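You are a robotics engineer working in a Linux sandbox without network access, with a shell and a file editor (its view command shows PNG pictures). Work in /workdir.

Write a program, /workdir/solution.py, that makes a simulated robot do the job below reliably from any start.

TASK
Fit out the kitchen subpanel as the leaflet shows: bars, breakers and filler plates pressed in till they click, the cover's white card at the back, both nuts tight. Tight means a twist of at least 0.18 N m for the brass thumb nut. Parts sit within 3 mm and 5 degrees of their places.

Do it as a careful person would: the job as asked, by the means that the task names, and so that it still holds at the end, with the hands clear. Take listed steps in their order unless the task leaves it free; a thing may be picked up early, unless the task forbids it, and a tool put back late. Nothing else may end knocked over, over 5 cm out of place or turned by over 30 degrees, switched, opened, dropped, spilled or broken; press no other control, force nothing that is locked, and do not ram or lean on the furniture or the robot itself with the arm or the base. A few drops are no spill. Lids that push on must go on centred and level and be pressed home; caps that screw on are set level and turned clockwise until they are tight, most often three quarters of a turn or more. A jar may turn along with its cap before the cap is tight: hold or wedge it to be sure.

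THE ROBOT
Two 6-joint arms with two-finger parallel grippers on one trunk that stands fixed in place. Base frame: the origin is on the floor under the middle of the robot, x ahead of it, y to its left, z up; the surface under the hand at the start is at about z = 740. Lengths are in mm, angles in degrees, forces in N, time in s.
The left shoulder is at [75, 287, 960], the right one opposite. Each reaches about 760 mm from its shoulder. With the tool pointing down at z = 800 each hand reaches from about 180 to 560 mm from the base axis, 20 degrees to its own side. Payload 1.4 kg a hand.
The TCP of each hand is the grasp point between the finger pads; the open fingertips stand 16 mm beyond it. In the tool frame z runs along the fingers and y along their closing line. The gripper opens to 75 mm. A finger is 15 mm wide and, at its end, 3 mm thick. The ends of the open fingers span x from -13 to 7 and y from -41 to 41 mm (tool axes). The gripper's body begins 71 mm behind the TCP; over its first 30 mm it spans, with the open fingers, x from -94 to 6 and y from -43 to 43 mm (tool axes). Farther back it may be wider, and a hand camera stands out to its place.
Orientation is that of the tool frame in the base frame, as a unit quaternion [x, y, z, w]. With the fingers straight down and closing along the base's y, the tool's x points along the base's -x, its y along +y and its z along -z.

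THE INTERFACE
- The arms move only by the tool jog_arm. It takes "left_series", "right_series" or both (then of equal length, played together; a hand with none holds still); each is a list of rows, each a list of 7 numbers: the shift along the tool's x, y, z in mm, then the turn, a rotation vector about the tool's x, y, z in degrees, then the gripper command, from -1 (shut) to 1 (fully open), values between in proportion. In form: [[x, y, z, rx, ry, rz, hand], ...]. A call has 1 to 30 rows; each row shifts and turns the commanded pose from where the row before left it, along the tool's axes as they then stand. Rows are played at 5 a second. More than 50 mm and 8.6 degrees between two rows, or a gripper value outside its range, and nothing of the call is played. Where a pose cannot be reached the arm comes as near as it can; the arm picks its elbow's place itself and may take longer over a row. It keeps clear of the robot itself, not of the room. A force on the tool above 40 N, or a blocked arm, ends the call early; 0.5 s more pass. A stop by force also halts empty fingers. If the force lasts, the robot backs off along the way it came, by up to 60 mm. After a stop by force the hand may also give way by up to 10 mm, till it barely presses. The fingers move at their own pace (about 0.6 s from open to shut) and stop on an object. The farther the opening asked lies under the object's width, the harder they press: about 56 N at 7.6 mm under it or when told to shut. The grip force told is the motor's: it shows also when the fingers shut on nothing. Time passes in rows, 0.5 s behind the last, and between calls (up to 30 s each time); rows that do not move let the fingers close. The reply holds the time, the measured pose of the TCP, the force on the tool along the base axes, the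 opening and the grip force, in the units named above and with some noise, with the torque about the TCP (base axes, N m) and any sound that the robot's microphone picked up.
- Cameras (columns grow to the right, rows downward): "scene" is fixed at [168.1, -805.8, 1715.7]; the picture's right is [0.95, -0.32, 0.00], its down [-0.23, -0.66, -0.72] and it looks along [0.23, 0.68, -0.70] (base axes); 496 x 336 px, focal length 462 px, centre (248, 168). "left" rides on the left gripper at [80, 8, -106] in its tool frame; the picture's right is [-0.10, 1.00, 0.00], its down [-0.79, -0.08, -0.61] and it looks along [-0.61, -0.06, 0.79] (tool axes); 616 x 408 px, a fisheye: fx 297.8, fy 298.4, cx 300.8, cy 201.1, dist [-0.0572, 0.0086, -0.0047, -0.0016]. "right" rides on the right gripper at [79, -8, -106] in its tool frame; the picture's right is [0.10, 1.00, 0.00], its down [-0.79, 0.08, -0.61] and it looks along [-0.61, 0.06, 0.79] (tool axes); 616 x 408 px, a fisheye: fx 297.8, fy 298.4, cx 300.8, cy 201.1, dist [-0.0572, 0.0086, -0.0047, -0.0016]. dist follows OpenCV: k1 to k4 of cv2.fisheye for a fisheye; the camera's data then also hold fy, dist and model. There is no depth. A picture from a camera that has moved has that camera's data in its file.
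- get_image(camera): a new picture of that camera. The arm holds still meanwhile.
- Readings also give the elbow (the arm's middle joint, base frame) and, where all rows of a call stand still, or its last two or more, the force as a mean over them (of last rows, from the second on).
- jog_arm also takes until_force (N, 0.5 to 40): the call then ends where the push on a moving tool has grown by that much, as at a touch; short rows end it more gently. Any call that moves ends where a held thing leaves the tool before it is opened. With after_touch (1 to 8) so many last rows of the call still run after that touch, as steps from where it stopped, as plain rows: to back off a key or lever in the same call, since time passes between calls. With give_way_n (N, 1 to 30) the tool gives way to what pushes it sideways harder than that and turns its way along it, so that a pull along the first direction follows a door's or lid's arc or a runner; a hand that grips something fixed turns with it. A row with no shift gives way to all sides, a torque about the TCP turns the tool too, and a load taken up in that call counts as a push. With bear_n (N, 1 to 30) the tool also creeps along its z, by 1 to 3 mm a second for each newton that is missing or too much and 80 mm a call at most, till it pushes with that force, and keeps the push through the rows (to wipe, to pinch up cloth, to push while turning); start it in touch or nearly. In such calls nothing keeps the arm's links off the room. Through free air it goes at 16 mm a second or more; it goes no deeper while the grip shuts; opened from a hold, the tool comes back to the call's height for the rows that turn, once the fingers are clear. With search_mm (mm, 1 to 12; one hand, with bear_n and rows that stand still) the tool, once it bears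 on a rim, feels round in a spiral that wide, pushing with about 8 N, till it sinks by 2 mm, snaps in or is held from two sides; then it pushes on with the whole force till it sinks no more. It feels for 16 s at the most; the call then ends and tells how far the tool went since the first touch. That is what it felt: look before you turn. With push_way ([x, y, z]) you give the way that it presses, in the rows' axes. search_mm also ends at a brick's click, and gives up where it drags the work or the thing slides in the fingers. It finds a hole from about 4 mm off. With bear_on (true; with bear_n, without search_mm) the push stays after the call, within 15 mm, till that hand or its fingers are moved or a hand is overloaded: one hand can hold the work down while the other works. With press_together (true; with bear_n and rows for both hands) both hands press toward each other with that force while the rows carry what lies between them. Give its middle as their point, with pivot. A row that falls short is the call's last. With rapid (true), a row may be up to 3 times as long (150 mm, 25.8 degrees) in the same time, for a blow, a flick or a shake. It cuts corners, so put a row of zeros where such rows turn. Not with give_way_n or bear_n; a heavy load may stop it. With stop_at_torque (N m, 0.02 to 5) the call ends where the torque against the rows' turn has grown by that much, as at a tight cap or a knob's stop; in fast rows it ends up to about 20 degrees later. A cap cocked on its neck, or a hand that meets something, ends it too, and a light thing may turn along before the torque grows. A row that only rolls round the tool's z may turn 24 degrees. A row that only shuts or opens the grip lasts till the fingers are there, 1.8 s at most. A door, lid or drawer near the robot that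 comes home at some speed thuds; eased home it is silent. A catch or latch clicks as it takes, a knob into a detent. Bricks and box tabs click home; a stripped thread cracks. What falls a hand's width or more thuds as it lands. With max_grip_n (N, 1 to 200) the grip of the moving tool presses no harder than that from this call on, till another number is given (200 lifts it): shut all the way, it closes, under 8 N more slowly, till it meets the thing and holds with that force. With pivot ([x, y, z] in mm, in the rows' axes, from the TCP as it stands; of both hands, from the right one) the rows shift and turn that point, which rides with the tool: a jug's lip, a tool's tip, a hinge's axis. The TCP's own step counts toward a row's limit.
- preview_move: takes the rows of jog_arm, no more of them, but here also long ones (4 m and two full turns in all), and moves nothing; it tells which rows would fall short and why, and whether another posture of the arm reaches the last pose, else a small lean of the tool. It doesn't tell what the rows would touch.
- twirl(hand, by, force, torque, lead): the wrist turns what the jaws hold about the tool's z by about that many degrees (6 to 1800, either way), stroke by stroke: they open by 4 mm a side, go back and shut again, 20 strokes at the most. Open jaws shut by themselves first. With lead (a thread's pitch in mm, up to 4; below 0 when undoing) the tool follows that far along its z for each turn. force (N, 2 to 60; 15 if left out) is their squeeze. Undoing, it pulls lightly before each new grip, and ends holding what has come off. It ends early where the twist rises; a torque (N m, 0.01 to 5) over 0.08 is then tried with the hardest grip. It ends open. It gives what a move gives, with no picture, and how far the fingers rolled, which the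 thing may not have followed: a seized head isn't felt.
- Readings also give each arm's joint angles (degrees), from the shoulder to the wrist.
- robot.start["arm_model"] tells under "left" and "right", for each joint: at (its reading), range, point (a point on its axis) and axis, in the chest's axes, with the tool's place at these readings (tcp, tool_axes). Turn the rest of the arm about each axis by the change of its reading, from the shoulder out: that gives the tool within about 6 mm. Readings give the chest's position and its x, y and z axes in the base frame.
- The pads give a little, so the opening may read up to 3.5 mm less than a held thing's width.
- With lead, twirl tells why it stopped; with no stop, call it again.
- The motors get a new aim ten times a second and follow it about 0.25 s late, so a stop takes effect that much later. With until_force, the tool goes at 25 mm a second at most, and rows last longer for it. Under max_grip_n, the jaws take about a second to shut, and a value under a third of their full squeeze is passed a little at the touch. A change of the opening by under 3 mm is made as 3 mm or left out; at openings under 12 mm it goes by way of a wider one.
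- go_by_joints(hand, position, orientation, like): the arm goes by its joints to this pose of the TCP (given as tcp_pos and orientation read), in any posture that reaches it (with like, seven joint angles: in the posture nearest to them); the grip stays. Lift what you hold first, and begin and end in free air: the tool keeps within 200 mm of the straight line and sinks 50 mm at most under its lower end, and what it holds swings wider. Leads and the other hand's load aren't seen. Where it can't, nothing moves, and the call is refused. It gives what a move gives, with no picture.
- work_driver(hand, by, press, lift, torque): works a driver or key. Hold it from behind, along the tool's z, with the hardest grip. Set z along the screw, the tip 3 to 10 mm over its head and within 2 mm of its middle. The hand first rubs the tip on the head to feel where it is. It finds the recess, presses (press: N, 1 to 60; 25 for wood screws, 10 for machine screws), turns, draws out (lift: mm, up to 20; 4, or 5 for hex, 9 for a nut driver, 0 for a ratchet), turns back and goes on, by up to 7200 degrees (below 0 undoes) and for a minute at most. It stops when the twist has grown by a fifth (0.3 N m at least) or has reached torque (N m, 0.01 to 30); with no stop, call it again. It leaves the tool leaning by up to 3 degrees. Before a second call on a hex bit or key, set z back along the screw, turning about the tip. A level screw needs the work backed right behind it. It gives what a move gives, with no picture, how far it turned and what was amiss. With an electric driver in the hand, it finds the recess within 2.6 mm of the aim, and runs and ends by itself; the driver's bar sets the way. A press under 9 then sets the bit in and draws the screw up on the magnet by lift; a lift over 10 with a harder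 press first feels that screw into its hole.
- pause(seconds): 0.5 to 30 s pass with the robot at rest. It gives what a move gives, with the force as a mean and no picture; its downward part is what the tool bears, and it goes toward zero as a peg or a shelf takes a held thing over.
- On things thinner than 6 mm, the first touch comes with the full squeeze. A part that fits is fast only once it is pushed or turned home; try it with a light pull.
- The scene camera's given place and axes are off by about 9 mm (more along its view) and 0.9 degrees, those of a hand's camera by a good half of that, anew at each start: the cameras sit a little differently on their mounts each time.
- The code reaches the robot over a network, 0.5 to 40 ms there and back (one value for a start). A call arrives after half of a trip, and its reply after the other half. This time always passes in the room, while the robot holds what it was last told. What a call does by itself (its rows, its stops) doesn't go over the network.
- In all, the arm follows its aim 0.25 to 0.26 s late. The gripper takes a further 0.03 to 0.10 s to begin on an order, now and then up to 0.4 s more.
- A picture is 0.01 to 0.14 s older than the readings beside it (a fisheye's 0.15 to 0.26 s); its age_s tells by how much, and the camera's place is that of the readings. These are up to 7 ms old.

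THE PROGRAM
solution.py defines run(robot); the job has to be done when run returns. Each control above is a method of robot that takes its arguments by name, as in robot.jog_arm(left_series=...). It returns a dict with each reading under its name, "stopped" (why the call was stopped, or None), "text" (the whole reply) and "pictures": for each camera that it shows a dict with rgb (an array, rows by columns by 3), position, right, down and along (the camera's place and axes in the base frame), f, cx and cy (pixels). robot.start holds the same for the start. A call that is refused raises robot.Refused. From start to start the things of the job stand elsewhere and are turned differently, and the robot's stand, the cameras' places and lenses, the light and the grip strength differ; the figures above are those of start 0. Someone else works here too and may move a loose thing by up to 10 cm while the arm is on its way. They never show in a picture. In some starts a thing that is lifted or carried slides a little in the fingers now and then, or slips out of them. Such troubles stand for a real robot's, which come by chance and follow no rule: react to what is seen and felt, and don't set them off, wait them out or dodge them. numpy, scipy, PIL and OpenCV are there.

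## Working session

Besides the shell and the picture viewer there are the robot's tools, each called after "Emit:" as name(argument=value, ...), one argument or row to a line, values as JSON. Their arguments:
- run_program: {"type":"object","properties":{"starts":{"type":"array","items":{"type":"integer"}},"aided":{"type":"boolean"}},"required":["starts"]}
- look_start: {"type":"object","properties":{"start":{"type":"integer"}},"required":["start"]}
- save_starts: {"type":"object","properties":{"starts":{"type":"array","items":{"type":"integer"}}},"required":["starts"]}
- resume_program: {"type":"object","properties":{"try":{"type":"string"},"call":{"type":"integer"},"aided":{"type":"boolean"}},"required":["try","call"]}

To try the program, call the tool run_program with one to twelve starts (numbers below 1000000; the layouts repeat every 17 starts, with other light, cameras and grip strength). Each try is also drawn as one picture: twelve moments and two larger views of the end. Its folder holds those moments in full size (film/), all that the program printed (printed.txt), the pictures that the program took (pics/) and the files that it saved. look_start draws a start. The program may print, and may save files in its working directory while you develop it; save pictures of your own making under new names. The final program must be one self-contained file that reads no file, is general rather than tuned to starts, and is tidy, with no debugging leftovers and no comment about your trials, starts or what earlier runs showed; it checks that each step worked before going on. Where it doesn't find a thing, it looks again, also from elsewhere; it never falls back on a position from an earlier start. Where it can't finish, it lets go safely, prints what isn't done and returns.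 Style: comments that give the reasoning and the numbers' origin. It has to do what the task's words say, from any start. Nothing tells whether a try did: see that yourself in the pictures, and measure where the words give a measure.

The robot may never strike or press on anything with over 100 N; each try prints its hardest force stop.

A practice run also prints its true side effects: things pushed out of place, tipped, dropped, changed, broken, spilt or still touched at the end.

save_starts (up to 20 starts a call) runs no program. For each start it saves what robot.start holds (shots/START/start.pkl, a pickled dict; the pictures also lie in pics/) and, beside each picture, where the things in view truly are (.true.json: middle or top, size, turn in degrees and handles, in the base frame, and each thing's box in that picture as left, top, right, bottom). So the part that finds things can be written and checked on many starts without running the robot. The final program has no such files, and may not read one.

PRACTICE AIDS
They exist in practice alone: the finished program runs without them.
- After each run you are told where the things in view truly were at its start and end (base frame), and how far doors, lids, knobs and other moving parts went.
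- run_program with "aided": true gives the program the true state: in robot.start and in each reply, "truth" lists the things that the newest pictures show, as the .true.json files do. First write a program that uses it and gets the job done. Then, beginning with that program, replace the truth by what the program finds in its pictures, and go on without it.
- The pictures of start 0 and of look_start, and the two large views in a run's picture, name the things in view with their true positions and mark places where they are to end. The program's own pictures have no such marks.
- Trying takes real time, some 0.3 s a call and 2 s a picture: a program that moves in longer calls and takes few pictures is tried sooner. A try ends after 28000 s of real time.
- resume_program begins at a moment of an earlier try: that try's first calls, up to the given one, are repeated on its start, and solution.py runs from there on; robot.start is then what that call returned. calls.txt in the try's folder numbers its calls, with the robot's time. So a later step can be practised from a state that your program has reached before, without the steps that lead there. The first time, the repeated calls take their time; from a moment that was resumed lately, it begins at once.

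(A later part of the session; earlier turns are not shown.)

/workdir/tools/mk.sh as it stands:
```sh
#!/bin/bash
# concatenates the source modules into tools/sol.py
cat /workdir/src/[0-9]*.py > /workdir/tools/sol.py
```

```bash
cd /workdir; cat src/50_belief.py src/60_arm.py
```

```text
# ---------------------------------------------------------------------------------------------
# What is known: one Kalman filter over the arms' errors and the poses of all things
# ---------------------------------------------------------------------------------------------


class Belief:
    """Joint covariance of its members' errors. Each member keeps its own estimate and can correct it."""

    def __init__(self):
        self.cover, self.members = np.zeros((0, 0)), []

    def join(self, member, cover):
        member.block = slice(len(self.cover), len(self.cover) + len(cover))
        self.cover = np.pad(self.cover, (0, len(cover)))
        self.cover[member.block, member.block] = cover
        self.members.append(member)

    def snapshot(self):
        return self.cover.copy(), [dict(vars(member)) for member in self.members]

    def restore(self, snapshot):
        self.cover = snapshot[0].copy()
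        for member, state in zip(self.members, snapshot[1]):
            vars(member).update(state)

    def rows(self, member, matrix):
        """A matrix over one member's errors, widened to all errors."""
        wide = np.zeros((len(matrix), len(self.cover)))
        wide[:, member.block] = matrix
        return wide

    def redefine(self, member, rows, noise):
        """The member's errors become these combinations of all errors, plus new noise."""
        self.cover[member.block] = rows @ self.cover
        self.cover[:, member.block] = self.cover @ rows.T
        self.loosen(member, noise)

    def loosen(self, member, noise):
        self.cover[member.block, member.block] += noise

    def doubt(self, rows):
        return rows @ self.cover @ rows.T

    def update(self, rows, information, pull):
        """Take in a measurement of rows @ errors, given by its normal equations."""
        shared = self.cover @ rows.T
        gain = shared @ np.linalg.inv(np.eye(len(rows)) + information @ rows @ shared)
        self.cover -= gain @ information @ shared.T
        self.cover = (self.cover + self.cover.T) / 2
        correction = gain @ pull
        for member in self.members:
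            member.correct(correction[member.block])

    def measure(self, rows, values, deviations):
        information = np.diag(1 / np.broadcast_to(deviations, len(rows)) ** 2)
        self.update(rows, information, information @ values)


class Thing:
    """A thing of the job. It rests in the room, or rides on a parent: an arm or another thing."""

    def __init__(self, belief, name, kind):
        self.belief, self.name, self.kind, self.shape = belief, name, kind, kind.shape
        self.parent, self.local = None, None  # no pose until it is found
        belief.join(self, np.eye(6))

    @property
    def pose(self):
        return self.local if self.parent is None else self.parent.pose @ self.local

    @property
    def root(self):
        return self.parent.root if isinstance(self.parent, Thing) else self

    @property
    def middle(self):
        return carry(self.pose, self.shape.middle)

    def correct(self, step):
        if self.local is not None:
            self.local = self.local @ nudge(step, self.shape.middle)

    def twist_map(self, about):
        return twist_map(self.pose @ shift(*self.shape.middle), about)

    def twist_rows(self, about):
        """How the errors move the thing, as a step round a base point."""
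        rows = self.belief.rows(self, self.twist_map(about))
        return rows if self.parent is None else rows + self.parent.twist_rows(about)

    def rows_from(self, other):
        """How the errors move the thing, in its own frame, as seen from an arm or another thing."""
        middle = self.middle
        rows = self.twist_rows(middle) - (0 if other is None else other.twist_rows(middle))
        return np.linalg.solve(self.twist_map(middle), rows)

    def put(self, local, parent, cover):
        """Start anew from this pose."""
        self.local, self.parent = local, parent
        self.belief.redefine(self, self.belief.rows(self, np.zeros((6, 6))), cover)

    def hand_over(self, parent, noise):
        """From now on it rides on another parent (None: it rests)."""
        self.belief.redefine(self, self.rows_from(parent), noise)
        self.local = self.pose if parent is None else inverse(parent.pose) @ self.pose
        self.parent = parent

    def lay(self, up, height):
        """It is known to lie flat, with this axis of its own up and its middle at that height."""
        rows, up = self.twist_rows(self.middle), self.pose[:3, :3] @ up
        self.belief.measure(rows[2:5], [height - self.middle[Z], up[Y], -up[X]], [0.2, 0.004, 0.004])


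# ---------------------------------------------------------------------------------------------
# The arms
# ---------------------------------------------------------------------------------------------

# The motors' readings miss the true joint angles by an offset, by sag under gravity and by play in
# the gears. The sizes come from fitting this model to camera poses seen in pictures.
BACKLASH = np.array([0.15, 0.04, 0.06, 0.1, 0.08, 0.4])  # degrees that a joint trails its motor
PLAY = np.array([0.1, 0.05, 0.06, 0.1, 0.1, 0.25])  # what is left of the play, degrees
LINK_MASSES = (0.0, 1.2, 1.0, 0.35, 0.35, 0.7)  # kg, rough: they only scale the sag
LINK_MIDDLES = ((0, 0, 0), (0, 0, 132), (122, 0, 30), (0, 0, 0), (0, 0, 0), (-4, 0, -56))
OFFSETS, LOOSE, SAG, BASE, TIP = slice(0, 6), slice(6, 12), slice(12, 18), slice(18, 24), slice(24, 27)


class Setback(Exception):
    """A step did not go as planned. The part is then looked at, and planned for, anew."""


class Arm:
    """One arm: its errors as far as they are known, and its moves, given as true poses of the tool."""

    def __init__(self, robot, side, belief):
        self.robot, self.side, self.belief, self.base = robot, side, belief, arm_base(side)
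        s = SIDES[side]  # the camera's place in the tool frame, from the robot's description
        axes = [[-0.0975 * s, -0.787, -0.6093], [0.9952, -0.0777 * s, -0.0592 * s], [-0.0008 * s, -0.612, 0.7908]]
        self.mount = self.given_mount = make_pose(Rotation.from_matrix(axes).as_matrix(), (79.6, 7.9 * s, -105.7))
        self.bench_colour, self.pictures_taken = BENCH_COLOUR.copy(), 0
        self.errors, self.slack = np.zeros(27), np.zeros(6)
        self.held, self.grip, self.clicked = None, 1.0, False
        self.errors[SAG][3] = 0.8
        belief.join(self, np.diag(np.r_[
            [0.8, 1.0, 1.0, 2.5, 2.0, 3.5], PLAY, [0.001, 0.05, 0.15, 0.4, 0.4, 0.001],
            [9, 6, 7], np.radians([0.25, 0.3, 0.001]), [0.7, 0.7, 0.7]] ** 2))
        self.angles = None
        self.take_reading(robot.start)

    # ----- where it truly is

    def torques(self, frames):
        """Gravity's torque on each joint, N m."""
        weights = [(carry(frame, middle), mass) for frame, middle, mass in zip(frames, LINK_MIDDLES, LINK_MASSES)]
        return np.array([
            sum(np.cross(point - frame[:3, 3], (0, 0, -9.81e-3 * mass)) for point, mass in weights[k:]) @ frame[:3, axis]
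            for k, (frame, axis) in enumerate(zip(frames, JOINT_AXES))])

    def true_pose(self, read, slack):
        angles, errors = joint_angles(self.base, read), self.errors
        sag = errors[SAG] * self.torques(joint_frames(self.base, angles))
        angles = angles + errors[OFFSETS] + errors[LOOSE] + sag - BACKLASH * slack
        return tool_pose(self.base @ nudge(errors[BASE]), angles) @ shift(*errors[TIP])

    @property
    def pose(self):
        if self.known_pose is None:
            self.known_pose = self.true_pose(self.read, self.slack)
        return self.known_pose

    def correct(self, step):
        self.errors = self.errors + step
        self.known_pose = None

    def twist_rows(self, about):
        frames = joint_frames(self.base, self.angles + self.errors[OFFSETS])
        joints = np.radians([twist_map(frame, about)[:, 3 + axis] for frame, axis in zip(frames, JOINT_AXES)]).T
        return self.belief.rows(self, np.hstack([
            joints, joints, joints * self.torques(frames), twist_map(self.base, about), twist_map(self.pose, about)[:, :3]]))

    def take_reading(self, reply):
        self.read = make_pose(Rotation.from_quat(reply[self.side + "_orientation"]).as_matrix(), reply[self.side + "_tcp_pos"])
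        self.opening = reply[self.side + "_grip_width"]
        self.pass_through(joint_angles(self.base, self.read))

    def pass_through(self, angles):
        """A joint that has moved trails its motor, its play is drawn anew, and the model drifts a little."""
        if self.angles is not None:
            moved = angles - self.angles
            self.slack = np.clip(self.slack + moved / np.maximum(BACKLASH, 0.15), -1, 1)
            keep, noise = np.ones(len(self.errors)), np.zeros(len(self.errors))
            keep[LOOSE] = 0.95 * np.exp(-np.abs(moved) / 1.5)
            noise[LOOSE] = PLAY**2 * (1 - keep[LOOSE] ** 2)
            noise[OFFSETS] = 0.005**2 * np.abs(moved)
            self.errors = self.errors * keep
            self.belief.redefine(self, self.belief.rows(self, np.diag(keep)), np.diag(noise))
        self.angles, self.known_pose = angles, None

    def recall(self, read, slack):
        """Think the arm back to an earlier reading, or forward to the present one."""
        if gap(self.read, read)[0] > 0.5:
            self.pass_through(joint_angles(self.base, read))
            self.read, self.slack = read, slack

    def reading_for(self, pose):
        """What the motors have to read for the tool to be truly at this pose."""
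        read = within_reach(self.base, pose @ inverse(self.pose) @ self.read)
        for _ in range(3):
            slack = np.clip(self.slack + (joint_angles(self.base, read) - self.angles) / np.maximum(BACKLASH, 0.15), -1, 1)
            read = within_reach(self.base, read @ inverse(self.true_pose(read, slack)) @ pose)
        return read

    def motor_angles(self, poses):
        """The same as joint angles, roughly (to half a degree) but for many poses at once."""
        return joint_angles(self.base @ nudge(self.errors[BASE]), poses) - self.errors[OFFSETS]

    def rough_poses(self, angles):
        """The inverse of motor_angles."""
        return tool_pose(self.base @ nudge(self.errors[BASE]), angles + self.errors[OFFSETS])

    # ----- its camera

    def learn_bench_colour(self, features):
        """The bench fills much of every picture: follow the commonest colour near the last estimate."""
        colour = self.bench_colour
        for _ in range(4):
            bench = features[(np.abs(features - colour) < (0.06, 0.06, 1.0)).all(1)]
            if len(bench) < 1500:
                return
            colour = np.append(np.median(bench[:, :2], 0), np.percentile(bench[:, 2], 60))
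        self.pictures_taken += 1
        self.bench_colour += (colour - self.bench_colour) / min(self.pictures_taken, 8)

    def picture(self):
        return View(self.robot.get_image(camera=self.side)["pictures"][self.side], self)

    def find_mount(self, views):
        """The camera sits some 4 mm and 0.3 degrees off its given place; the fingers' outline tells how."""
        half = views[0].opening / 2
        shape = Shape([(stuff, corners + (0, sign * half, 0)) for sign in (-1, 1) for stuff, corners in finger_solids(sign)], 1.5)
        rows = np.linalg.inv(twist_map(shift(*shape.middle), self.mount[:3, 3]))
        cover = rows @ spread(3.7, 0.3) @ rows.T

        def outline(edges):
            points = shape.points[edges.samples]
            return (edges.materials == ANY).any(0) & (points[:, Z] > np.where(points[:, X] > 0, -42, -29))

        body = Body(shape, inverse(self.given_mount))
        best = max((Fit(view, body, [], cover, outline) for view in views), key=lambda fit: fit.match * fit.size)
        body.pose = body.pose @ nudge(best.step, shape.middle)
        fits = [Fit(view, body, [], cover / 100, outline) for view in views]
        stiffness = np.linalg.inv(cover)
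        step = np.linalg.solve(stiffness + sum(fit.information for fit in fits),
                               sum(fit.pull for fit in fits) - stiffness @ best.step)
        self.mount = inverse(body.pose @ nudge(step, shape.middle))
        return best.match

    # ----- its moves

    def play(self, path, **options):
        """Play poses, as the motors read them, one to a row. Tells whether all were played."""
        path = [self.read, *path]
        steps = [step_of(inverse(a) @ b) for a, b in zip(path, path[1:])]
        rows = [[*step[:3].tolist(), *np.degrees(step[3:]).tolist(), self.grip] for step in steps]
        for first in range(0, len(rows), 30):
            reply = self.robot.jog_arm(**{self.side + "_series": rows[first:first + 30]}, **options)
            self.take_reading(reply)
            self.clicked |= "snap" in reply["text"]
            if self.held and self.opening < 4:
                raise Setback(f"the {self.held.name} slipped out of the fingers")
            if reply["stopped"]:
                if "torque" in reply["stopped"] and "stop_at_torque" in options:
                    return False
                raise Setback(reply["stopped"])
        return True

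    def follow(self, poses, mm=25.0, **options):
        """Move the tool through these true poses, straight from one to the next."""
        poses = [pose for a, b in zip([self.pose, *poses], poses) for pose in between(a, b, mm, 7.6)]
        reads = [self.read, *map(self.reading_for, poses)]
        path = [read for a, b in zip(reads, reads[1:]) for read in between(a, b, 48, 8.4)]
        return self.play(path + path[-1:], **options)  # a still row, since pictures are a quarter second old

    def line(self, pose, mm=25.0):
        self.follow([pose], mm)

    def home_in(self, pose, tolerance, tries=3):
        """The soft joints leave the tool up to 5 mm off; each further move takes out most of what is left."""
        for _ in range(tries):
            if np.less(gap(self.pose, pose), (tolerance, 1.5)).all():
                break
            self.line(pose)
        return gap(self.pose, pose)[0]

    def swing_angles(self, poses, mm):
        """Joint angles, row by row, that turn evenly from pose to pose, which stays within reach all the way."""
        rows = [self.angles]
        for pose in poses:
            start, end = rows[-1], joint_angles(self.base, self.reading_for(pose))
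            tools = tool_pose(self.base, np.linspace(start, end, 21))
            largest = np.max([gap(a, b) for a, b in zip(tools, tools[1:])], 0)
            rows += list(np.linspace(start, end, int(20 * max(largest / (mm, mm / 5.6))) + 2)[1:])
        return np.array(rows)

    def set_opening(self, opening, wait=True):
        self.grip = float(np.clip(opening / 37.5 - 1, -1, 1))
        if wait:
            self.play([self.read])

    def bear(self, force, seconds):
        """Creep straight down, or up, till the tool presses with that force."""
        self.play([self.read] * round(5 * seconds), bear_n=force, push_way=(-self.pose[Z, :3]).tolist())

    def outline(self):
        """Points on the hand and its load, in the tool's frame."""
        points = [skin(PALM, 500), finger_points(np.eye(4)[None], np.array([[self.opening, 37.5 * (self.grip + 1)]]))[0]]
        return np.vstack(points + [carry(self.held.local, skin(self.held.shape))] if self.held else points)
```

```bash
cd /workdir; cat src/70_world.py; cat tools/trace.py tools/dev.py tools/mkd.sh
```

```text
# ---------------------------------------------------------------------------------------------
# The work place
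# ---------------------------------------------------------------------------------------------


class Kind:
    """A sort of thing: its shape, the colour that gives it away, the turns onto its other stable faces,
    and the turns round its z that leave it the same."""

    def __init__(self, solids, key, tips=(), sameness=(0,)):
        self.shape, self.key, self.sameness = Shape(solids), key, turn(Z, sameness)
        self.rests = np.array([shift(z=-carry(tip, self.shape.corners)[:, Z].min()) @ tip for tip in (np.eye(4), *tips)])
        self.large = self.shape.radius > 100
        # Large things lie flat on the bench; small ones may lean on the carrier or on each other.
        self.slack = spread([20, 20, 0.5], [0.1, 0.1, 8]) if self.large else spread(4, 9)
        turns = turn(Z, [180]) if self.large else make_pose(Rotation.create_group("O").as_matrix(), np.zeros((24, 3)))
        self.turns = shift(*self.shape.middle) @ turns @ shift(*-self.shape.middle)

    def alike(self, poses, other):
        """Which of the poses are within a quarter of its size and 25 degrees of another."""
        close = np.linalg.norm(carry(poses, self.shape.middle) - carry(other, self.shape.middle), axis=-1) < self.shape.radius / 2
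        traces = np.einsum("...ij,kij->...k", poses[..., :3, :3], (other @ self.sameness)[:, :3, :3])
        return close & (traces.max(-1) > 1 + 2 * np.cos(np.radians(25)))


BREAKERS = {"red": RED, "blue": BLUE, "green": GREEN, "yellow": YELLOW, "black": BLACK}
KINDS = {
    "enclosure": Kind(enclosure_solids(), GREY),
    "cover": Kind(cover_solids(), WHITE),
    "leaflet": Kind(leaflet_solids(), WHITE),
    **{f"{name} breaker": Kind(breaker_solids(colour, 2 if colour == BLACK else 1), colour,
                               [*turn(Y, [90, -90]), *turn(X, [90, -90])]) for name, colour in BREAKERS.items()},
    "carrier": Kind(carrier_solids(), PLY),
    "neutral bar": Kind(bar_solids(WHITE, STEEL, 56), WHITE, turn(X, [90]), (0, 180)),
    "ground bar": Kind(bar_solids(GREEN, COPPER, 40), GREEN, turn(X, [90]), (0, 180)),
    "filler": Kind(filler_solids(), WHITE, turn(Y, [90, 180]), (0, 180)),
    "nut": Kind(nut_solids(), BRASS, turn(Y, [53, 90, 180]), np.arange(0, 360, 15)),  # at 53 it rests on collar and head
}
COUNTS = {"red breaker": 2, "blue breaker": 2, "filler": 2, "nut": 2}


GOOD_MATCH = 0.45  # true poses match 0.6 to 0.8 of their edges, chance ones under 0.4
Trial = collections.namedtuple("Trial", "match size belief")


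class World:
    """The arms and the things, kept up to date from the pictures."""

    def __init__(self, robot):
        self.robot, self.belief = robot, Belief()
        self.arms = {side: Arm(robot, side, self.belief) for side in SIDES}
        self.things = [Thing(self.belief, name, kind) for name, kind in KINDS.items() for _ in range(COUNTS.get(name, 1))]
        self.lost, self.view = set(self.things), None  # things that have to be looked for; the latest picture
        self.enclosure, self.cover, self.carrier = (self.named(name)[0] for name in ("enclosure", "cover", "carrier"))

    def named(self, name):
        return [thing for thing in self.things if thing.name.endswith(name)]

    def found(self, but=None):
        return [thing for thing in self.things if thing.root not in self.lost and thing is not but]

    def evidence(self, thing, views):
        return [Evidence(view, [other for other in self.found(thing) if other.root is not thing], thing.kind) for view in views]

    def fit(self, view, thing, pose, cover):
        camera = inverse(view.pose)
        others = [Body(other.shape, camera @ other.pose) for other in self.found(thing)]
        return Fit(view, Body(thing.shape, camera @ pose), others + view.fingers(), cover + spread(0.1, 0.05))

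    def take_in(self, view, things=None):
        """Correct the belief by all things that the view shows, the largest in the picture first."""
        view.arm.recall(view.read, view.slack)
        fits, camera = {}, view.pose[:3, 3]
        for thing in sorted(things or self.found(), key=lambda t: np.linalg.norm(t.middle - camera) / t.shape.radius):
            self.belief.loosen(thing, spread(0.05, np.degrees(0.05 / thing.shape.radius)))  # the models' own error
            cover, distance = self.belief.doubt(thing.rows_from(view.arm)), np.linalg.norm(thing.middle - camera)
            starts = [(thing.pose, cover)]
            if thing.kind.large and np.sqrt(np.trace(cover[:3, :3])) > distance / 60:
                # With over 5 px of doubt an edge may be taken for its neighbour, so the colours have a say too.
                climbed = climb(self.evidence(thing, [view]), thing.shape, thing.pose, 2 * cover, 1200, 140, 12)
                narrow = np.linalg.inv(np.linalg.inv(cover) + np.linalg.inv(spread(4, 1.5)))
                starts += [(climbed, cover), (climbed, narrow), (thing.pose, narrow)]
            fit, pose = max(((self.fit(view, thing, *start), start[0]) for start in starts), key=lambda pair: pair[0].match)
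            fits[thing], start = fit, step_of(inverse(thing.pose) @ pose, thing.shape.middle)
            if fit.size > 12 and fit.match > (0.5 if len(starts) > 1 else 0.38) and fit.surprise < 60:
                self.belief.update(thing.rows_from(view.arm), fit.information, fit.pull + fit.information @ start)
        return fits

    def look(self, arm):
        """Take a picture in, follow what has shifted a little, and note what is gone from its place."""
        self.view = arm.picture()
        if arm.held and arm.held not in self.lost:
            self.belief.loosen(arm.held, spread(0.3, 0.4))
            self.follow(arm.held)
        fits = self.take_in(self.view)
        for thing, fit in fits.items():
            if thing.root is thing and fit.size > 20 and fit.match < 0.4:
                if self.follow(thing):
                    fits.update(self.take_in(self.view, [thing]))
                elif fit.match < 0.33:
                    self.lost.add(thing)
        return fits

    def follow(self, thing):
        """Adopt a pose some mm away if that matches the latest picture clearly better."""
        tight, wide = (self.fit(self.view, thing, thing.pose, spread(mm, np.degrees(mm / thing.shape.radius))) for mm in (0.5, 4))
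        if wide.match < max(tight.match + 0.07, 0.5) or wide.size < tight.size / 2:
            return False
        thing.correct(wide.step)
        self.belief.loosen(thing, spread(2, np.degrees(2 / thing.shape.radius)))
        return True

    def trial(self, thing, pose, views, wide):
        """Suppose a thing to be at a pose and take in the views: how well its edges match, and the belief after that."""
        before, present = self.belief.snapshot(), [(arm, arm.read, arm.slack) for arm in self.arms.values()]
        thing.put(pose if thing.parent is None else inverse(thing.parent.pose) @ pose, thing.parent, wide)
        fits = [self.take_in(view, [thing])[thing] for view in views]
        for arm, read, slack in present:
            arm.recall(read, slack)
        after = self.belief.snapshot()
        self.belief.restore(before)
        size = sum(fit.size for fit in fits)
        return Trial(sum(fit.match * fit.size for fit in fits) / (size + 20), size, after)

    def choose(self, thing, options, views, wide):
        """Adopt the pose whose edges match best, with some regard for its colours' gain, if it matches well enough."""
        trials = [self.trial(thing, pose, views, wide) for pose, _ in options]
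        most = max(gain for _, gain in options)
        merits = [trial.match + gain / most + 0.04 * (pose[Z, Z] > 0.95) for trial, (pose, gain) in zip(trials, options)]
        best = trials[np.argmax(merits)]
        if most <= 0 or best.match < GOOD_MATCH:
            return False
        self.belief.restore(best.belief)
        self.lost.discard(thing)
        self.settle(thing)
        return True

    def settle(self, thing):
        """If a small thing seems to lie flat on the bench or the carrier's board, then it does so exactly."""
        doubt = np.diag(self.belief.doubt(thing.twist_rows(thing.middle))) ** 0.5
        for rest, floor in itertools.product(thing.kind.rests, (TABLE, TABLE + BOARD) if thing.parent is None else ()):
            up, height = rest[Z, :3], floor + carry(rest, thing.shape.middle)[Z]
            lean = np.abs(thing.pose[:2, :3] @ up) / (3 * doubt[[4, 3]] + 1.3 / thing.shape.radius)
            if lean.max() < 1 and thing.pose[Z, :3] @ up > 0 and abs(height - thing.middle[Z]) < 3 * doubt[Z] + 2:
                return thing.lay(up, height)

    def locate(self, thing, views, floors=(TABLE, TABLE + BOARD)):
        """Find a thing anywhere in these views."""
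        kind, evidence = thing.kind, self.evidence(thing, views)
        poses = guesses(evidence, kind, floors[:1] if kind.large else floors)
        for _ in range(3):
            if not len(poses):
                break
            options = candidates(evidence, kind, poses)
            near = [piece.view for piece in nearest_views(evidence, kind.shape, options[0][0], 7)]
            if self.choose(thing, options, near, kind.slack / 4):
                return True
            middle = carry(options[0][0], kind.shape.middle)
            poses = poses[np.linalg.norm(carry(poses, kind.shape.middle) - middle, axis=1) > kind.shape.radius]
        return False

    def reconsider(self, thing):
        """Seen from close by, is it perhaps turned otherwise than was thought? Tells whether it shows at all."""
        kind, pose, views = thing.kind, thing.pose, [self.view]
        options = candidates(self.evidence(thing, views), kind, np.array([pose, *pose @ kind.turns]))
        kept = self.trial(thing, pose, views, kind.slack / 16)
        rivals = [self.trial(thing, rival, views, kind.slack / 16) for rival, _ in options]
        best = max(rivals, key=lambda trial: trial.match)
        if best.match > max(kept.match + 0.04, GOOD_MATCH) and best.size > kept.size / 2:
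            self.belief.restore(best.belief)
            self.lost.discard(thing)
        return thing not in self.lost

    def locate_first(self, views):
        """Find the enclosure while the cameras may still be 5 degrees off, so that no two views agree on its place."""
        thing, options = self.enclosure, []
        for view in views:
            evidence = self.evidence(thing, [view])
            poses = guesses(evidence, thing.kind, [TABLE])
            if len(poses):
                options.append((*candidates(evidence, thing.kind, poses)[0], view))
        trials, doubts = [], self.belief.cover.copy()
        for pose, _, first in sorted(options, key=lambda option: -option[1])[:3]:
            views = sorted(views, key=lambda view: np.abs(view.angles - first.angles).sum() + 999 * (view.arm is not first.arm))
            trials.append((self.trial(thing, pose, views, 2 * thing.kind.slack), views))
        best, views = max(trials, key=lambda pair: pair[0].match)
        # Once more from the best estimates but with the first doubts, so that no early mistake lingers.
        self.belief.restore((doubts, best.belief[1]))
        best = self.trial(thing, shift(*thing.pose[:2, 3], TABLE) @ turn(Z, heading(thing.pose[:3, X])), views, 2 * thing.kind.slack)
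        if best.match > GOOD_MATCH:
            self.belief.restore(best.belief)
            self.lost.discard(thing)

    def locate_carrier(self, views):
        """The carrier is hardly told from the bench by colour, but the breakers that stand on it mark its cells."""
        standing = [thing.pose for thing in self.named("breaker") if thing not in self.lost and thing.pose[Z, Z] > 0.97]
        options = []
        for pose, cell, way in itertools.product(standing, CELLS, (90, -90)):
            pose = shift(*pose[:2, 3], TABLE) @ turn(Z, heading(pose[:3, X]) + way) @ shift(*-cell)
            apart = np.linalg.norm(carry(inverse(pose), np.array(standing)[:, :3, 3])[:, None, :2] - CELLS, axis=2)
            options.append((pose, 20 + np.exp(-((apart.min(1) / 8) ** 2)).sum()))
        options.sort(key=lambda option: -option[1])
        options = [(pose, gain) for k, (pose, gain) in enumerate(options)
                   if gain > options[0][1] - 1.2 and all(gap(pose, other)[0] > 15 for other, _ in options[:k])]
        return bool(options) and self.choose(self.carrier, options[:8], views, spread([5, 5, 0.3], [0.05, 0.05, 1.5]))


# ---- dev tracing, checkpoints
class Counted:
    def __init__(s,robot): s.r,s.n,s.start,s.Refused,s.last,s.pics=robot,0,robot.start,robot.Refused,robot.start,0
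    def __getattr__(s,k):
        if k.startswith('_') or k=='r': raise AttributeError(k)
        def call(**kw):
            s.n+=1;rep=getattr(s.r,k)(**kw)
            if k!='get_image':
                s.last=rep;x=[l for l in rep['text'].split('\n') if 'heard' in l or 'short' in l or 'reach' in l]
                if x or rep['stopped']: log('      ! %d'%s.n,rep['stopped'] or '',' '.join(x)[:200])
            return rep
        return call
def _ids():
    d={id(k):('KINDS[%r]'%n) for n,k in KINDS.items()};d.update({id(k.shape):('KINDS[%r].shape'%n) for n,k in KINDS.items()});return d
class _P(pickle.Pickler):
    def persistent_id(s,o):
        if isinstance(o,Counted): return 'robot'
        if isinstance(o,View): return 'None'
        if id(o) in s.ids: return s.ids[id(o)]
        if isinstance(o,type) and globals().get(o.__name__) is o and o.__module__==__name__: return o.__name__
def checkpoint(w,tag):
    with open('ck_%04d_%s.pkl'%(w.robot.n,tag.replace(' ','')),'wb') as f: p=_P(f);p.ids=_ids();p.dump(w)
def restore(path,robot):
    class U(pickle.Unpickler):
        def persistent_load(s,i): return robot if i=='robot' else eval(i)
    if robot: robot.n=int(path.split('ck_')[1].split('_')[0])
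    return U(open(path,'rb')).load()
W=[None]
def stamp(): r=W[0].robot;return '[%d t%.0f c%.0f]'%(r.n,r.last['t'],time.process_time())
def wrap(cls,name,pre=None,post=None):
    f=getattr(cls,name)
    def g(s,*a,**k):
        x=pre(s,*a,**k) if pre else None
        r=f(s,*a,**k)
        if post: post(s,x,r,*a,**k)
        return r
    setattr(cls,name,g)
def force(a): return np.array(a.robot.last[a.side+'_ft_force'])
PLACE=[None]
def post_look(w,x,f,arm):
    s=' '.join('%s:%d/%d'%(th.name[:3],100*q.match,q.size) for th,q in f.items() if q.size>15 and (q.match<.5 or th is arm.held or th is w.enclosure))
    h=''
    if arm.held: h='hand'+str(s6(x[1]@arm.held.local@shift(*arm.held.shape.middle)))
    if arm.held and PLACE[0] is not None: h+=' rel'+str(s6(inverse(w.enclosure.pose@PLACE[0])@arm.held.pose,arm.held.shape.middle))+' F'+str(force(arm).round())
    log('    look %d'%w.robot.n,arm.side[0],'d%.1f/%.1f'%gap(x[0],arm.pose),s[:100],h)
    if DRAW: cv2.imwrite('o%04d.jpg'%w.robot.n,draw(w,w.view))
    else: cv2.imwrite('o%04d.jpg'%w.robot.n,w.view.image[...,::-1])
DRAW=os.path.exists('/workdir/v/DRAW')
wrap(World,'look',lambda w,arm:(arm.pose,arm.held and inverse(arm.held.local@shift(*arm.held.shape.middle))),post_look)
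def where(t): return '%s %s yaw%.0f tilt%.0f'%(t.name,t.middle.round(),heading(t.pose[:3,0]),180-tl(t.pose)) if t.local is not None else t.name+' ?'
wrap(World,'choose',None,lambda w,x,r,th,*a:log('   choose',r,where(th)))
wrap(World,'follow',None,lambda w,x,r,th:r and log('    follow',th.name))
wrap(World,'reconsider',lambda w,th:th.pose,lambda w,x,r,th:(gap(x,th.pose)[0]>0 or not r) and log('    reconsider',r,where(th),'by %.0f/%.0f'%gap(x,th.pose,th.shape.middle)))
wrap(Router,'first_hop',lambda r,*a:time.process_time(),lambda r,x,h,*a:log('  plan %.1fs'%(time.process_time()-x),where(r.thing),h and '%s fam%d tilt%.0f>%.0f skew%.0f %s'%(h.arm.side,h.family,tl(r.thing.pose@h.approach),tl(h.target@h.grasp),gap(h.grasp,h.approach)[1],'FINAL' if h.final else str(h.target[:3,3].round())+' up%.1f'%h.target[2,2])))
wrap(Handler,'take',lambda w,th,h:log('  take',stamp()),lambda w,x,r,th,h:log('  took',r,'w%.1f/%.1f'%(h.arm.opening,h.width),r and s6(th.local@h.grasp,(0,0,10))))
wrap(Handler,'descend',None,lambda w,x,r,arm,tool:log('    down',s6(inverse(tool(0))@arm.pose),force(arm).round()))
wrap(Handler,'set_down',lambda w,a,s:(log('  set_down',stamp()),a.held)[1],lambda w,x,r,a,s:log('  lies',where(x),s6(inverse(s)@x.pose,x.shape.middle)))
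wrap(Handler,'recover',lambda w:(log(' RECOVER',stamp(),[t.name for t in w.lost]),checkpoint(w,'lost')))
wrap(Handler,'survey',lambda w:log(' SURVEY',stamp()),lambda w,x,r:log(' surveyed',stamp(),[t.name for t in w.lost],[a.errors[:6] for a in w.arms.values()]))
wrap(Arm,'bear',None,lambda a,x,r,f,s:f>6 and log('    bear',f,force(a).round(),a.clicked))
_ins=Fitter.insert
def ins(w,arm,seat,place):
    log('  insert',stamp(),'tilt%.0f'%tl(w.enclosure.pose@place@inverse(arm.held.local)));checkpoint(w,'held');PLACE[0]=place
    try: return _ins(w,arm,seat,place)
    finally: PLACE[0]=None
Fitter.insert=ins
wrap(Fitter,'install',lambda w,s:(log('INSTALL',s.name,stamp(),'%dMB'%(resource.getrusage(0).ru_maxrss/1024)),checkpoint(w,s.name)),lambda w,x,r,s:r or log('FAILED',s.name))
wrap(Fitter,'longest_stroke',lambda w,n:checkpoint(w,'turn'),lambda w,x,r,n:log('  stroke',r[0].side,len(r[1]),'tilt%.0f z%.1f'%(tl(r[1][0]),r[1][0][2,3]-COVER_TOP)))
_fol=Arm.follow
def fol(a,poses,*x,**k):
    r=_fol(a,poses,*x,**k)
    if 'stop_at_torque' in k:
        n=min(W[0].named('nut'),key=lambda t:np.linalg.norm(t.middle-a.pose[:3,3]))
        log('    turned',r,'h%.1f'%(n.local[2,3]-COVER_TOP),'left %.0f'%gap(a.pose,poses[-1])[1],'off',(a.pose-poses[-1])[:3,3],force(a).round(),'Tz%.2f'%a.robot.last[a.side+'_torque'][2],a.opening)
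    return r
Arm.follow=fol
_si=Setback.__init__
def si(s,m): log(' SETBACK',stamp(),m);_si(s,m)
Setback.__init__=si
_run=run;_init=Fitter.__init__
def init(w,robot):
    if RESUME:
        old=restore(RESUME,robot);w.__dict__.update(old.__dict__)
    else: _init(w,robot)
    W[0]=w
Fitter.__init__=init
RESUME=None
def run(robot):
    try: _run(Counted(robot));log('END',stamp())
    except Exception: log(traceback.format_exc());raise
import sys,os,pickle,time,traceback,resource
sys.path.insert(0,'/workdir/tools')
np.set_printoptions(precision=1,suppress=True,linewidth=190)
TN={'subpanel enclosure':'enclosure','subpanel cover':'cover','breaker carrier':'carrier','black double breaker':'black breaker','white neutral bar':'neutral bar','green ground bar':'ground bar','white filler plate':'filler','brass thumb nut':'nut'}
def tname(n): return TN.get(n,n.replace(' single',''))
_log=None
def log(*a):
    global _log
    if _log is None: _log=open('log.txt','a')
    print(*a,file=_log,flush=True)
def draw(w,view,z=2,things=None,fits=None):
    im=cv2.resize(view.image[...,::-1],None,fx=z,fy=z,interpolation=cv2.INTER_CUBIC)
    im=(255*(np.clip(im,0,255)/255.)**.8).astype(np.uint8);cam=inverse(view.pose)
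    B={t:Body(t.shape,cam@t.pose) for t in w.found()}
    for t in things or w.found():
        e=Edges(view,B[t],[b for o,b in B.items() if o is not t]+view.fingers(),3000)
        for x,y in np.rint((e.pixels+.5)*z-.5).astype(int): im[y:y+(z+1)//2,x:x+(z+1)//2]=(255,0,255)
    return im
def s6(T,about=(0,0,0)):
    d=step_of(T,np.array(about,float));d[3:]*=57.3;return d
def tl(T): return np.degrees(np.arccos(np.clip(-T[2,2],-1,1)))
#!/bin/bash
# solution.py = modules + dev tracing (+ extra files)
/workdir/tools/mk.sh; cat /workdir/tools/sol.py /workdir/tools/dev.py /workdir/tools/trace.py "$@" > /workdir/solution.py; python3 -c "exec(open('/workdir/solution.py').read())"
```

```bash
cd /workdir; cat src/80_plan.py
```

```text
# ---------------------------------------------------------------------------------------------
# Free space
# ---------------------------------------------------------------------------------------------


@functools.cache
def skin(shape, count=300):
    """Points on a shape's edges and faces."""
    return np.float32(np.vstack([shape.points, Dots(shape, count).points]))


def finger_points(tools, openings):
    """For each pose of the tool, points on both fingers at each of its openings."""
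    aside = np.float32(tools[:, None, None, :3, Y] * openings[:, :, None, None] / 2)
    points = [carry(np.float32(tools), skin(FINGERS[sign], 80))[:, None] + sign * aside for sign in (-1, 1)]
    return np.concatenate(points, 1).reshape(len(tools), -1, 3)


class Terrain:
    """The height of the highest thing on each square mm. What is clear of it can be lifted straight up."""

    CORNER, SIZE = np.array([-120, -950]), (1100, 1900)
    TIGHT, ROOMY, WIDE = 1, 4, 10  # margins, mm: the least for fingers, what they should have, and that for all else

    def __init__(self, bodies):
        self.heights = np.full(self.SIZE, TABLE, np.float32)
        for body in [*bodies, Body(SHOULDER_PLATE, np.eye(4))]:
            self.stamp(body.shape, body.pose)
        self.widened = {margin: cv2.dilate(self.heights, np.uint8(np.hypot(*np.indices([2 * margin + 1] * 2) - margin) < margin + 0.5))
                        for margin in (self.TIGHT, self.ROOMY, self.WIDE)}

    def stamp(self, shape, pose):
        for planes, corners in zip(np.split(shape.planes @ inverse(pose), shape.first_plane[1:]), shape.solids):
            rows, columns = (slice(cells.min(), cells.max() + 1) for cells in self.cells(carry(pose, corners)))
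            x, y = (cells + corner for cells, corner in zip(np.ogrid[rows, columns], self.CORNER))
            tops, bottoms = [], []
            for a, b, c, d in planes:
                (bottoms if c < 0 else tops).append(-(a * x + b * y + d) / np.copysign(abs(c) + 1e-9, c + 0.0))
            top, patch = np.min(tops, 0), self.heights[rows, columns]
            np.maximum(patch, top, out=patch, where=top > np.max(bottoms, 0))

    def cells(self, points):
        return tuple(np.clip((points[..., k] + np.float32(0.5 - self.CORNER[k])).astype(np.int32), 0, self.SIZE[k] - 1) for k in (X, Y))

    def clearance(self, points, margin):
        """The least height of each set of points over whatever is within the margin of them."""
        return (points[..., Z] - self.widened[margin][self.cells(points)]).min(-1)

    def crowding(self, tools, widths, openings, least=1.0):
        """A cost for each grasp: none where the hand has room to close, infinite where it would strike something."""
        cost = np.where(self.clearance(carry(np.float32(tools), skin(PALM, 500)), self.WIDE) > 3 * least, 0, np.inf)
        for some in np.array_split(np.flatnonzero(cost == 0), len(tools) // 100 + 1):
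            if len(some):
                points = finger_points(tools[some], np.linspace(widths[some], openings[some], 3).T)
                cost[some] = np.select([self.clearance(points, margin) > least for margin in (self.ROOMY, self.TIGHT)], [0, 0.25], np.inf)
        return cost


# ---------------------------------------------------------------------------------------------
# Grasps
# ---------------------------------------------------------------------------------------------

ACROSS = {X: turn(Z, 90), Y: np.eye(4), Z: turn(X, 90)}  # turns that lay the tool's closing line along an axis
GAPE = 14.0  # the fingers come down this much wider than the part: twice their error of aim, and as much again
PAD = np.array([(x, 0, z) for z in np.arange(14.5, -8, -1.5) for x in np.arange(5.2, 0.89 * z - 18.2, -1.5)])


def handles(name):
    """Where a part has two parallel faces: closing line, width, points between them, finger depths, and a cost."""
    if name.endswith("breaker"):
        sides, width = [(0, 0, 50), (0, 0, 28), (0, -24, 28), (0, 24, 28)], 36.6 if name == "black breaker" else 17.6
        return [(ACROSS[Y], 41.8, [(-4, 0, 51), (0, 0, 51), (4, 0, 51), (0, 0, 53)], (2.5, 5), 0),
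                (ACROSS[X], width, sides, (8,), 0),
                (ACROSS[Z], 57.6, [(0, -9, 28.8)], (3, 6), 0.4),
                (ACROSS[Z], 44.2, [(x, y, 22) for x in {0, round(width / 2 - 8.8), round(8.8 - width / 2)} for y in (-31, 31)], (3, 6), 0.2)]
    if name.endswith("bar"):
        end = KINDS[name].shape.high[X] - 17  # of the metal block
        along = np.array([0, -1, 1]) * (end - 10)
        return [(ACROSS[Y], 15.8, [(x, 0, 7) for x in along], (1, 4.5), 0),
                (ACROSS[Y], 12.2, [(x, 0, 17) for x in along], (0, 2.5), 0.3),
                (ACROSS[Z], 22, [(x, 0, 11) for x in along], (1, 4.5), 0.1),
                *[(ACROSS[X], 2 * end, [(0, 0, 17.5)], (0, 3), 0.1)] * int(2 * end + GAPE < 75)]
    if name == "filler":
        return [(ACROSS[Y], 48.8, [(0, 0, 11)], (0, 2, 6), 0), (ACROSS[X], 17.6, [(0, 0, 11)], (2, 6), 0),
                (ACROSS[Z], 15, [(0, 0, 7.5)], (2, 6), 0.1)]
    if name == "nut":
        return [*[(turn(Z, angle), 25.2, [(0, 0, 11)], (2.5, 6), 0) for angle in range(0, 180, 15)],
                (ACROSS[Z], 16, [(0, 0, 8)], (6,), 0.1)]
    # The cover hangs from one knob. Only pads that close along its length bear its weight's torque without creeping.
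    return [(turn(Z, 90 + angle), 21.2, [(-120, 0, 14), (120, 0, 14)], (7, 9.5), abs(angle) / 100) for angle in range(-20, 21, 10)]


Grasps = collections.namedtuple("Grasps", "pose width cost family")  # arrays; the tool's pose is in the part's frame


def distances(shape, points):
    """Like shape.distance for any array of points, but quick, since it gives 2 mm for all that are farther off."""
    near = ((points > shape.low - 2) & (points < shape.high + 2)).all(-1)
    result = np.full(near.shape, 2.0)
    result[near] = shape.distance(points[near])
    return result


def pad_area(shape, tools, widths):
    """The lesser of the areas (square mm) in which the two pads meet the shape when they are that far apart."""
    pads = [carry(tools @ shift(y=sign * widths / 2), PAD) for sign in (-1, 1)]
    return np.sum(distances(shape, np.array(pads)) < 0.6, -1).min(0) * 1.5**2


@functools.cache
def grasps(name):
    """Every 10 degrees round each closing line, both ways round, where the pads meet the part and nothing else does."""
    shape, found = KINDS[name].shape, []
    for family, (across, width, aims, depths, cost) in enumerate(handles(name)):
        for aim, depth in itertools.product(aims, depths):
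            tools = shift(*aim) @ across @ turn(Y, np.arange(0, 360, 10).repeat(2)) @ turn(Z, 36 * [0, 180]) @ shift(z=depth - FINGER_TIP)
            hand = np.hstack([finger_points(tools, np.full((len(tools), 1), width + 3.2)), carry(np.float32(tools), skin(PALM, 500))])
            area, lever = pad_area(shape, tools, width), np.linalg.norm(aim - shape.middle)
            found += [(tools[k], width, cost + 20 / area[k] + lever / 150, family)
                      for k in np.flatnonzero((distances(shape, hand).min(1) > 1.4) & (area > 30))]
    return Grasps(*map(np.array, zip(*found)))


# ---------------------------------------------------------------------------------------------
# Routes: a part may have to be set down and taken anew, to change hands or to be turned
# ---------------------------------------------------------------------------------------------

# grasp is how the part will sit in the hand, approach how the hand comes to it; they differ if it is taken askew.
Hop = collections.namedtuple("Hop", "arm grasp approach width opening family target final")
STEEPEST = -0.33  # no tool leans farther than 70 degrees: its body would be on the bench


def strain(arm, tools, rise=0, least=2.0):
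    """A cost for each pose of the tool: it grows with the tool's lean and toward the joints' limits."""
    cost = np.full(len(tools), np.inf)
    near = np.flatnonzero((tools[:, Z, Z] < STEEPEST) & (np.linalg.norm(tools[:, :2, 3] - arm.base[:2, 3], axis=1) < 750))
    room = np.min([joint_room(arm.motor_angles(shift(z=height) @ tools[near])) for height in {0, rise}], 0)
    cost[near] = np.where(room > least, (1 + tools[near, Z, Z]) + 0.6 * np.exp(-np.abs(room) / 4), np.inf)
    return cost


class Router:
    """Finds the cheapest chain of hops from where a part is to one of its goals.

    costs[place, arm, grasp] is the price of that arm holding the part so at that place. Place 0 is
    where it is now, then come the goals, then spots to set it down. A hop keeps its arm and grasp.
    """

    def __init__(self, world, thing, failures):
        self.world, self.thing, self.arms = world, thing, list(world.arms.values())
        self.terrain, self.grasps, self.least = Terrain(world.found(thing)), grasps(thing.name), 1.0
        self.held = thing.parent in self.arms
        if self.held:  # its present grasp comes last; that is measured, so it needs less of a margin
            present = inverse(thing.local), thing.parent.opening + 0.6, 0, -1
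            self.grasps = Grasps(*(np.append(column, [value], 0) for column, value in zip(self.grasps, present)))
            self.least = 0.2
        self.prices = 1 + self.grasps.cost + 0.7 * np.array([[failures[arm, k] for k in self.grasps.family] for arm in self.arms])
        self.openings = np.minimum(self.grasps.width + GAPE, 75)

    def costs_at(self, place, rise=0):
        tools = place @ self.grasps.pose
        costs = np.array([strain(arm, tools, rise, 1 + self.least) for arm in self.arms])
        some = np.flatnonzero(costs.min(0) < np.inf)
        costs[:, some] += self.terrain.crowding(tools[some], self.grasps.width[some], self.openings[some], self.least)
        return costs

    def askew(self, costs, approaches, openings):
        """Closing fingers pull a light part round to themselves. So where a grasp can't be had, try approaches near it."""
        thing, random, count = self.thing, np.random.default_rng(0), 60000
        grasp = random.choice(np.flatnonzero((thing.pose @ self.grasps.pose)[:, Z, Z] < 0.3), count)
        skew = 50 * random.uniform(0, 1, count)
        steps = np.c_[random.uniform(-3, 3, (count, 3)), unit(random.normal(0, (1, 0.3, 1), (count, 3))) * np.radians(skew)[:, None]]
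        tries, widths = self.grasps.pose[grasp] @ nudge(steps, (0, 0, 10)), self.grasps.width[grasp]
        gapes = np.minimum(widths + GAPE + 0.4 * skew, 75)
        own = Terrain([thing])
        for number, arm in enumerate(self.arms):
            price = strain(arm, thing.pose @ tries, 15) + 0.4 + skew / 12
            some = np.flatnonzero((price < np.inf) & (costs[number, grasp] == np.inf))[:4000]
            area = pad_area(thing.shape, tries[some], widths[some] / 2)
            price[some] += 40 / (area + 1)
            some = some[area > 35]
            for terrain, closed in ((self.terrain, widths), (own, gapes)):
                price[some] += terrain.crowding(thing.pose @ tries[some], closed[some], gapes[some])
                some = some[price[some] < np.inf]
            for k in some[np.argsort(-price[some])]:
                costs[number, grasp[k]], approaches[number, grasp[k]], openings[number, grasp[k]] = price[k], tries[k], gapes[k]

    def spots(self, rest):
        """Poses on flat, free ground amid the job's things (there is bench there for sure), and a cost for each."""
        world, shape, terrain, random = self.world, self.thing.shape, self.terrain, np.random.default_rng(0)
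        hull = ConvexHull(np.vstack([carry(other.pose, other.shape.corners)[:, :2] for other in world.found()
                                     if other in (world.enclosure, world.cover, world.carrier)]))
        middles = random.uniform(hull.min_bound, hull.max_bound, (4000, 2))
        middles = middles[(middles @ hull.equations[:, :2].T + hull.equations[:, 2]).max(1) < -10 - shape.radius / 4]
        floors = terrain.heights[terrain.cells(middles)]
        spots = shift(*middles.T, floors) @ turn(Z, random.uniform(0, 360, len(middles))) @ shift(*-carry(rest, shape.middle)[:2]) @ rest
        points = skin(shape)[:: len(skin(shape)) // 300]
        foot = carry(np.float32(spots), points[carry(rest, points)[:, Z] < 0.5])
        spots = spots[(np.abs(terrain.heights[terrain.cells(foot)] - floors[:, None]).max(1) < 0.7) & (floors < TABLE + RIM + 4)]
        points = carry(np.float32(spots), points)
        cost = np.select([terrain.clearance(points, margin) > -0.7 for margin in (terrain.WIDE, terrain.ROOMY)], [0, 0.3], np.inf)
        cost += np.linalg.norm(carry(spots, shape.middle) - self.thing.middle, axis=1) / 2000 + 0.2 * (rest[Z, Z] < 0.9)
        return spots[cost < np.inf][:900], cost[cost < np.inf][:900]

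    def rough_costs(self, spots, wanted):
        """Costs at spots that all have the part the same way up, as if there were nothing but flat ground."""
        costs = np.full((len(spots), *wanted.shape), np.inf, np.float32)
        for number, arm in enumerate(self.arms if len(spots) else ()):
            tools, ground = spots[0] @ self.grasps.pose, carry(spots[0], self.thing.shape.corners)[:, Z].min()
            corners = [carry(tools @ shift(y=sign * self.openings / 2), FINGERS[sign].corners) for sign in (-1, 1)]
            lowest = np.hstack([*corners, carry(tools, PALM.corners) - 2 * self.least])[..., Z].min(1)
            some = np.flatnonzero(wanted[number] & (tools[:, Z, Z] < STEEPEST) & (lowest > ground + self.least))
            for few in np.array_split(some, len(some) // 40 + 1):
                tools = spots[:, None] @ self.grasps.pose[few]
                costs[:, number, few] = strain(arm, tools.reshape(-1, 4, 4)).reshape(tools.shape[:2])
        return costs

    def cheapest(self, start, goals, ends, stops, wanted):
        """Price, first way (arm and grasp) and first target of the best chain, and whether that is a goal."""
        places = np.vstack([[self.thing.pose], goals, *[spots for spots, _ in stops]])
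        costs = np.vstack([np.float32([start, *ends]), *[self.rough_costs(spots, wanted) for spots, _ in stops]]).reshape(len(places), -1)
        fees = np.float32(np.hstack([np.zeros(1 + len(goals)), *[fee for _, fee in stops]]))
        ways = np.flatnonzero(costs.min(0) < np.inf)
        costs, prices, unchecked = costs[:, ways], np.float32(self.prices.ravel()[ways]), set(range(1 + len(goals), len(places)))
        while len(ways):
            to_go = np.full(len(places), np.inf, np.float32)
            to_go[1:1 + len(goals)] = 0
            for _ in range(4):
                live = np.flatnonzero(to_go[1:] < np.inf) + 1
                onward = (costs[live] + to_go[live, None]).min(0) + prices
                to_go = np.minimum(to_go, (costs + onward).min(1) + fees)
            if to_go[0] == np.inf:
                break
            chain, place = [], 0
            while to_go[place] > 0:
                way = (costs[place] + onward).argmin()
                place = (costs[1:, way] + to_go[1:]).argmin() + 1
                chain.append((np.unravel_index(ways[way], start.shape), place))
            doubtful = unchecked & {place for _, place in chain}
            if not doubtful:
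                return to_go[0], chain[0][0], places[chain[0][1]], len(chain) == 1
            for place in doubtful:  # the hand's room is looked at only along promising chains
                costs[place] = np.maximum(costs[place], self.costs_at(places[place]).ravel()[ways])
            unchecked -= doubtful
        return np.inf, None, None, False

    def first_hop(self, goals, rise):
        """Tries the direct way first, then one stop, then more, and only then a grasp askew."""
        thing, ends = self.thing, np.array([2 * self.costs_at(goal, rise) for goal in goals])
        if not np.isfinite(ends).any():
            return None
        start = np.full(self.prices.shape, np.inf) if self.held else self.costs_at(thing.pose, 15)
        if self.held:
            start[self.arms.index(thing.parent), -1] = 0
        approaches, openings = np.array([self.grasps.pose] * 2), np.array([self.openings] * 2)
        rests, stops = (thing.kind.rests[:, None] @ thing.kind.sameness).reshape(-1, 4, 4), []
        for scope, enough in enumerate((3, 5.5, 8, np.inf)):
            if scope == 1:  # it is set down upright, or lying as it does now
                stops = [self.spots(rests[k]) for k in {0, (rests[:, Z, :3] @ thing.pose[Z, :3]).round(3).argmax()}]
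            if scope == 3 and not self.held and not thing.kind.large:
                self.askew(start, approaches, openings)
            wanted = (np.minimum(start, ends.min(0)) < np.inf) | (scope > 1)
            price, way, target, final = self.cheapest(start, goals, ends, stops, wanted)
            if price < enough:
                grasp, width, _, family = (column[way[1]] for column in self.grasps)
                return Hop(self.arms[way[0]], grasp, approaches[way], width, openings[way], family, target, final)
        return None

    def righting_hop(self):
        """The long bar, if on its side, offers no faces by which to stand it up: a finger would be under it.
        It is let go with one edge on the ground, 26 degrees short of upright, and falls the rest of the way."""
        spots = self.spots(np.eye(4))[0][:150]
        leans = [shift(y=8 * k, z=1) @ turn(X, -26 * k) @ shift(y=-8 * k) for k in (-1, 1)]
        hop = self.first_hop(np.vstack([spots @ lean for lean in leans]), 0) if len(spots) else None
        return hop and hop._replace(final=False)
```

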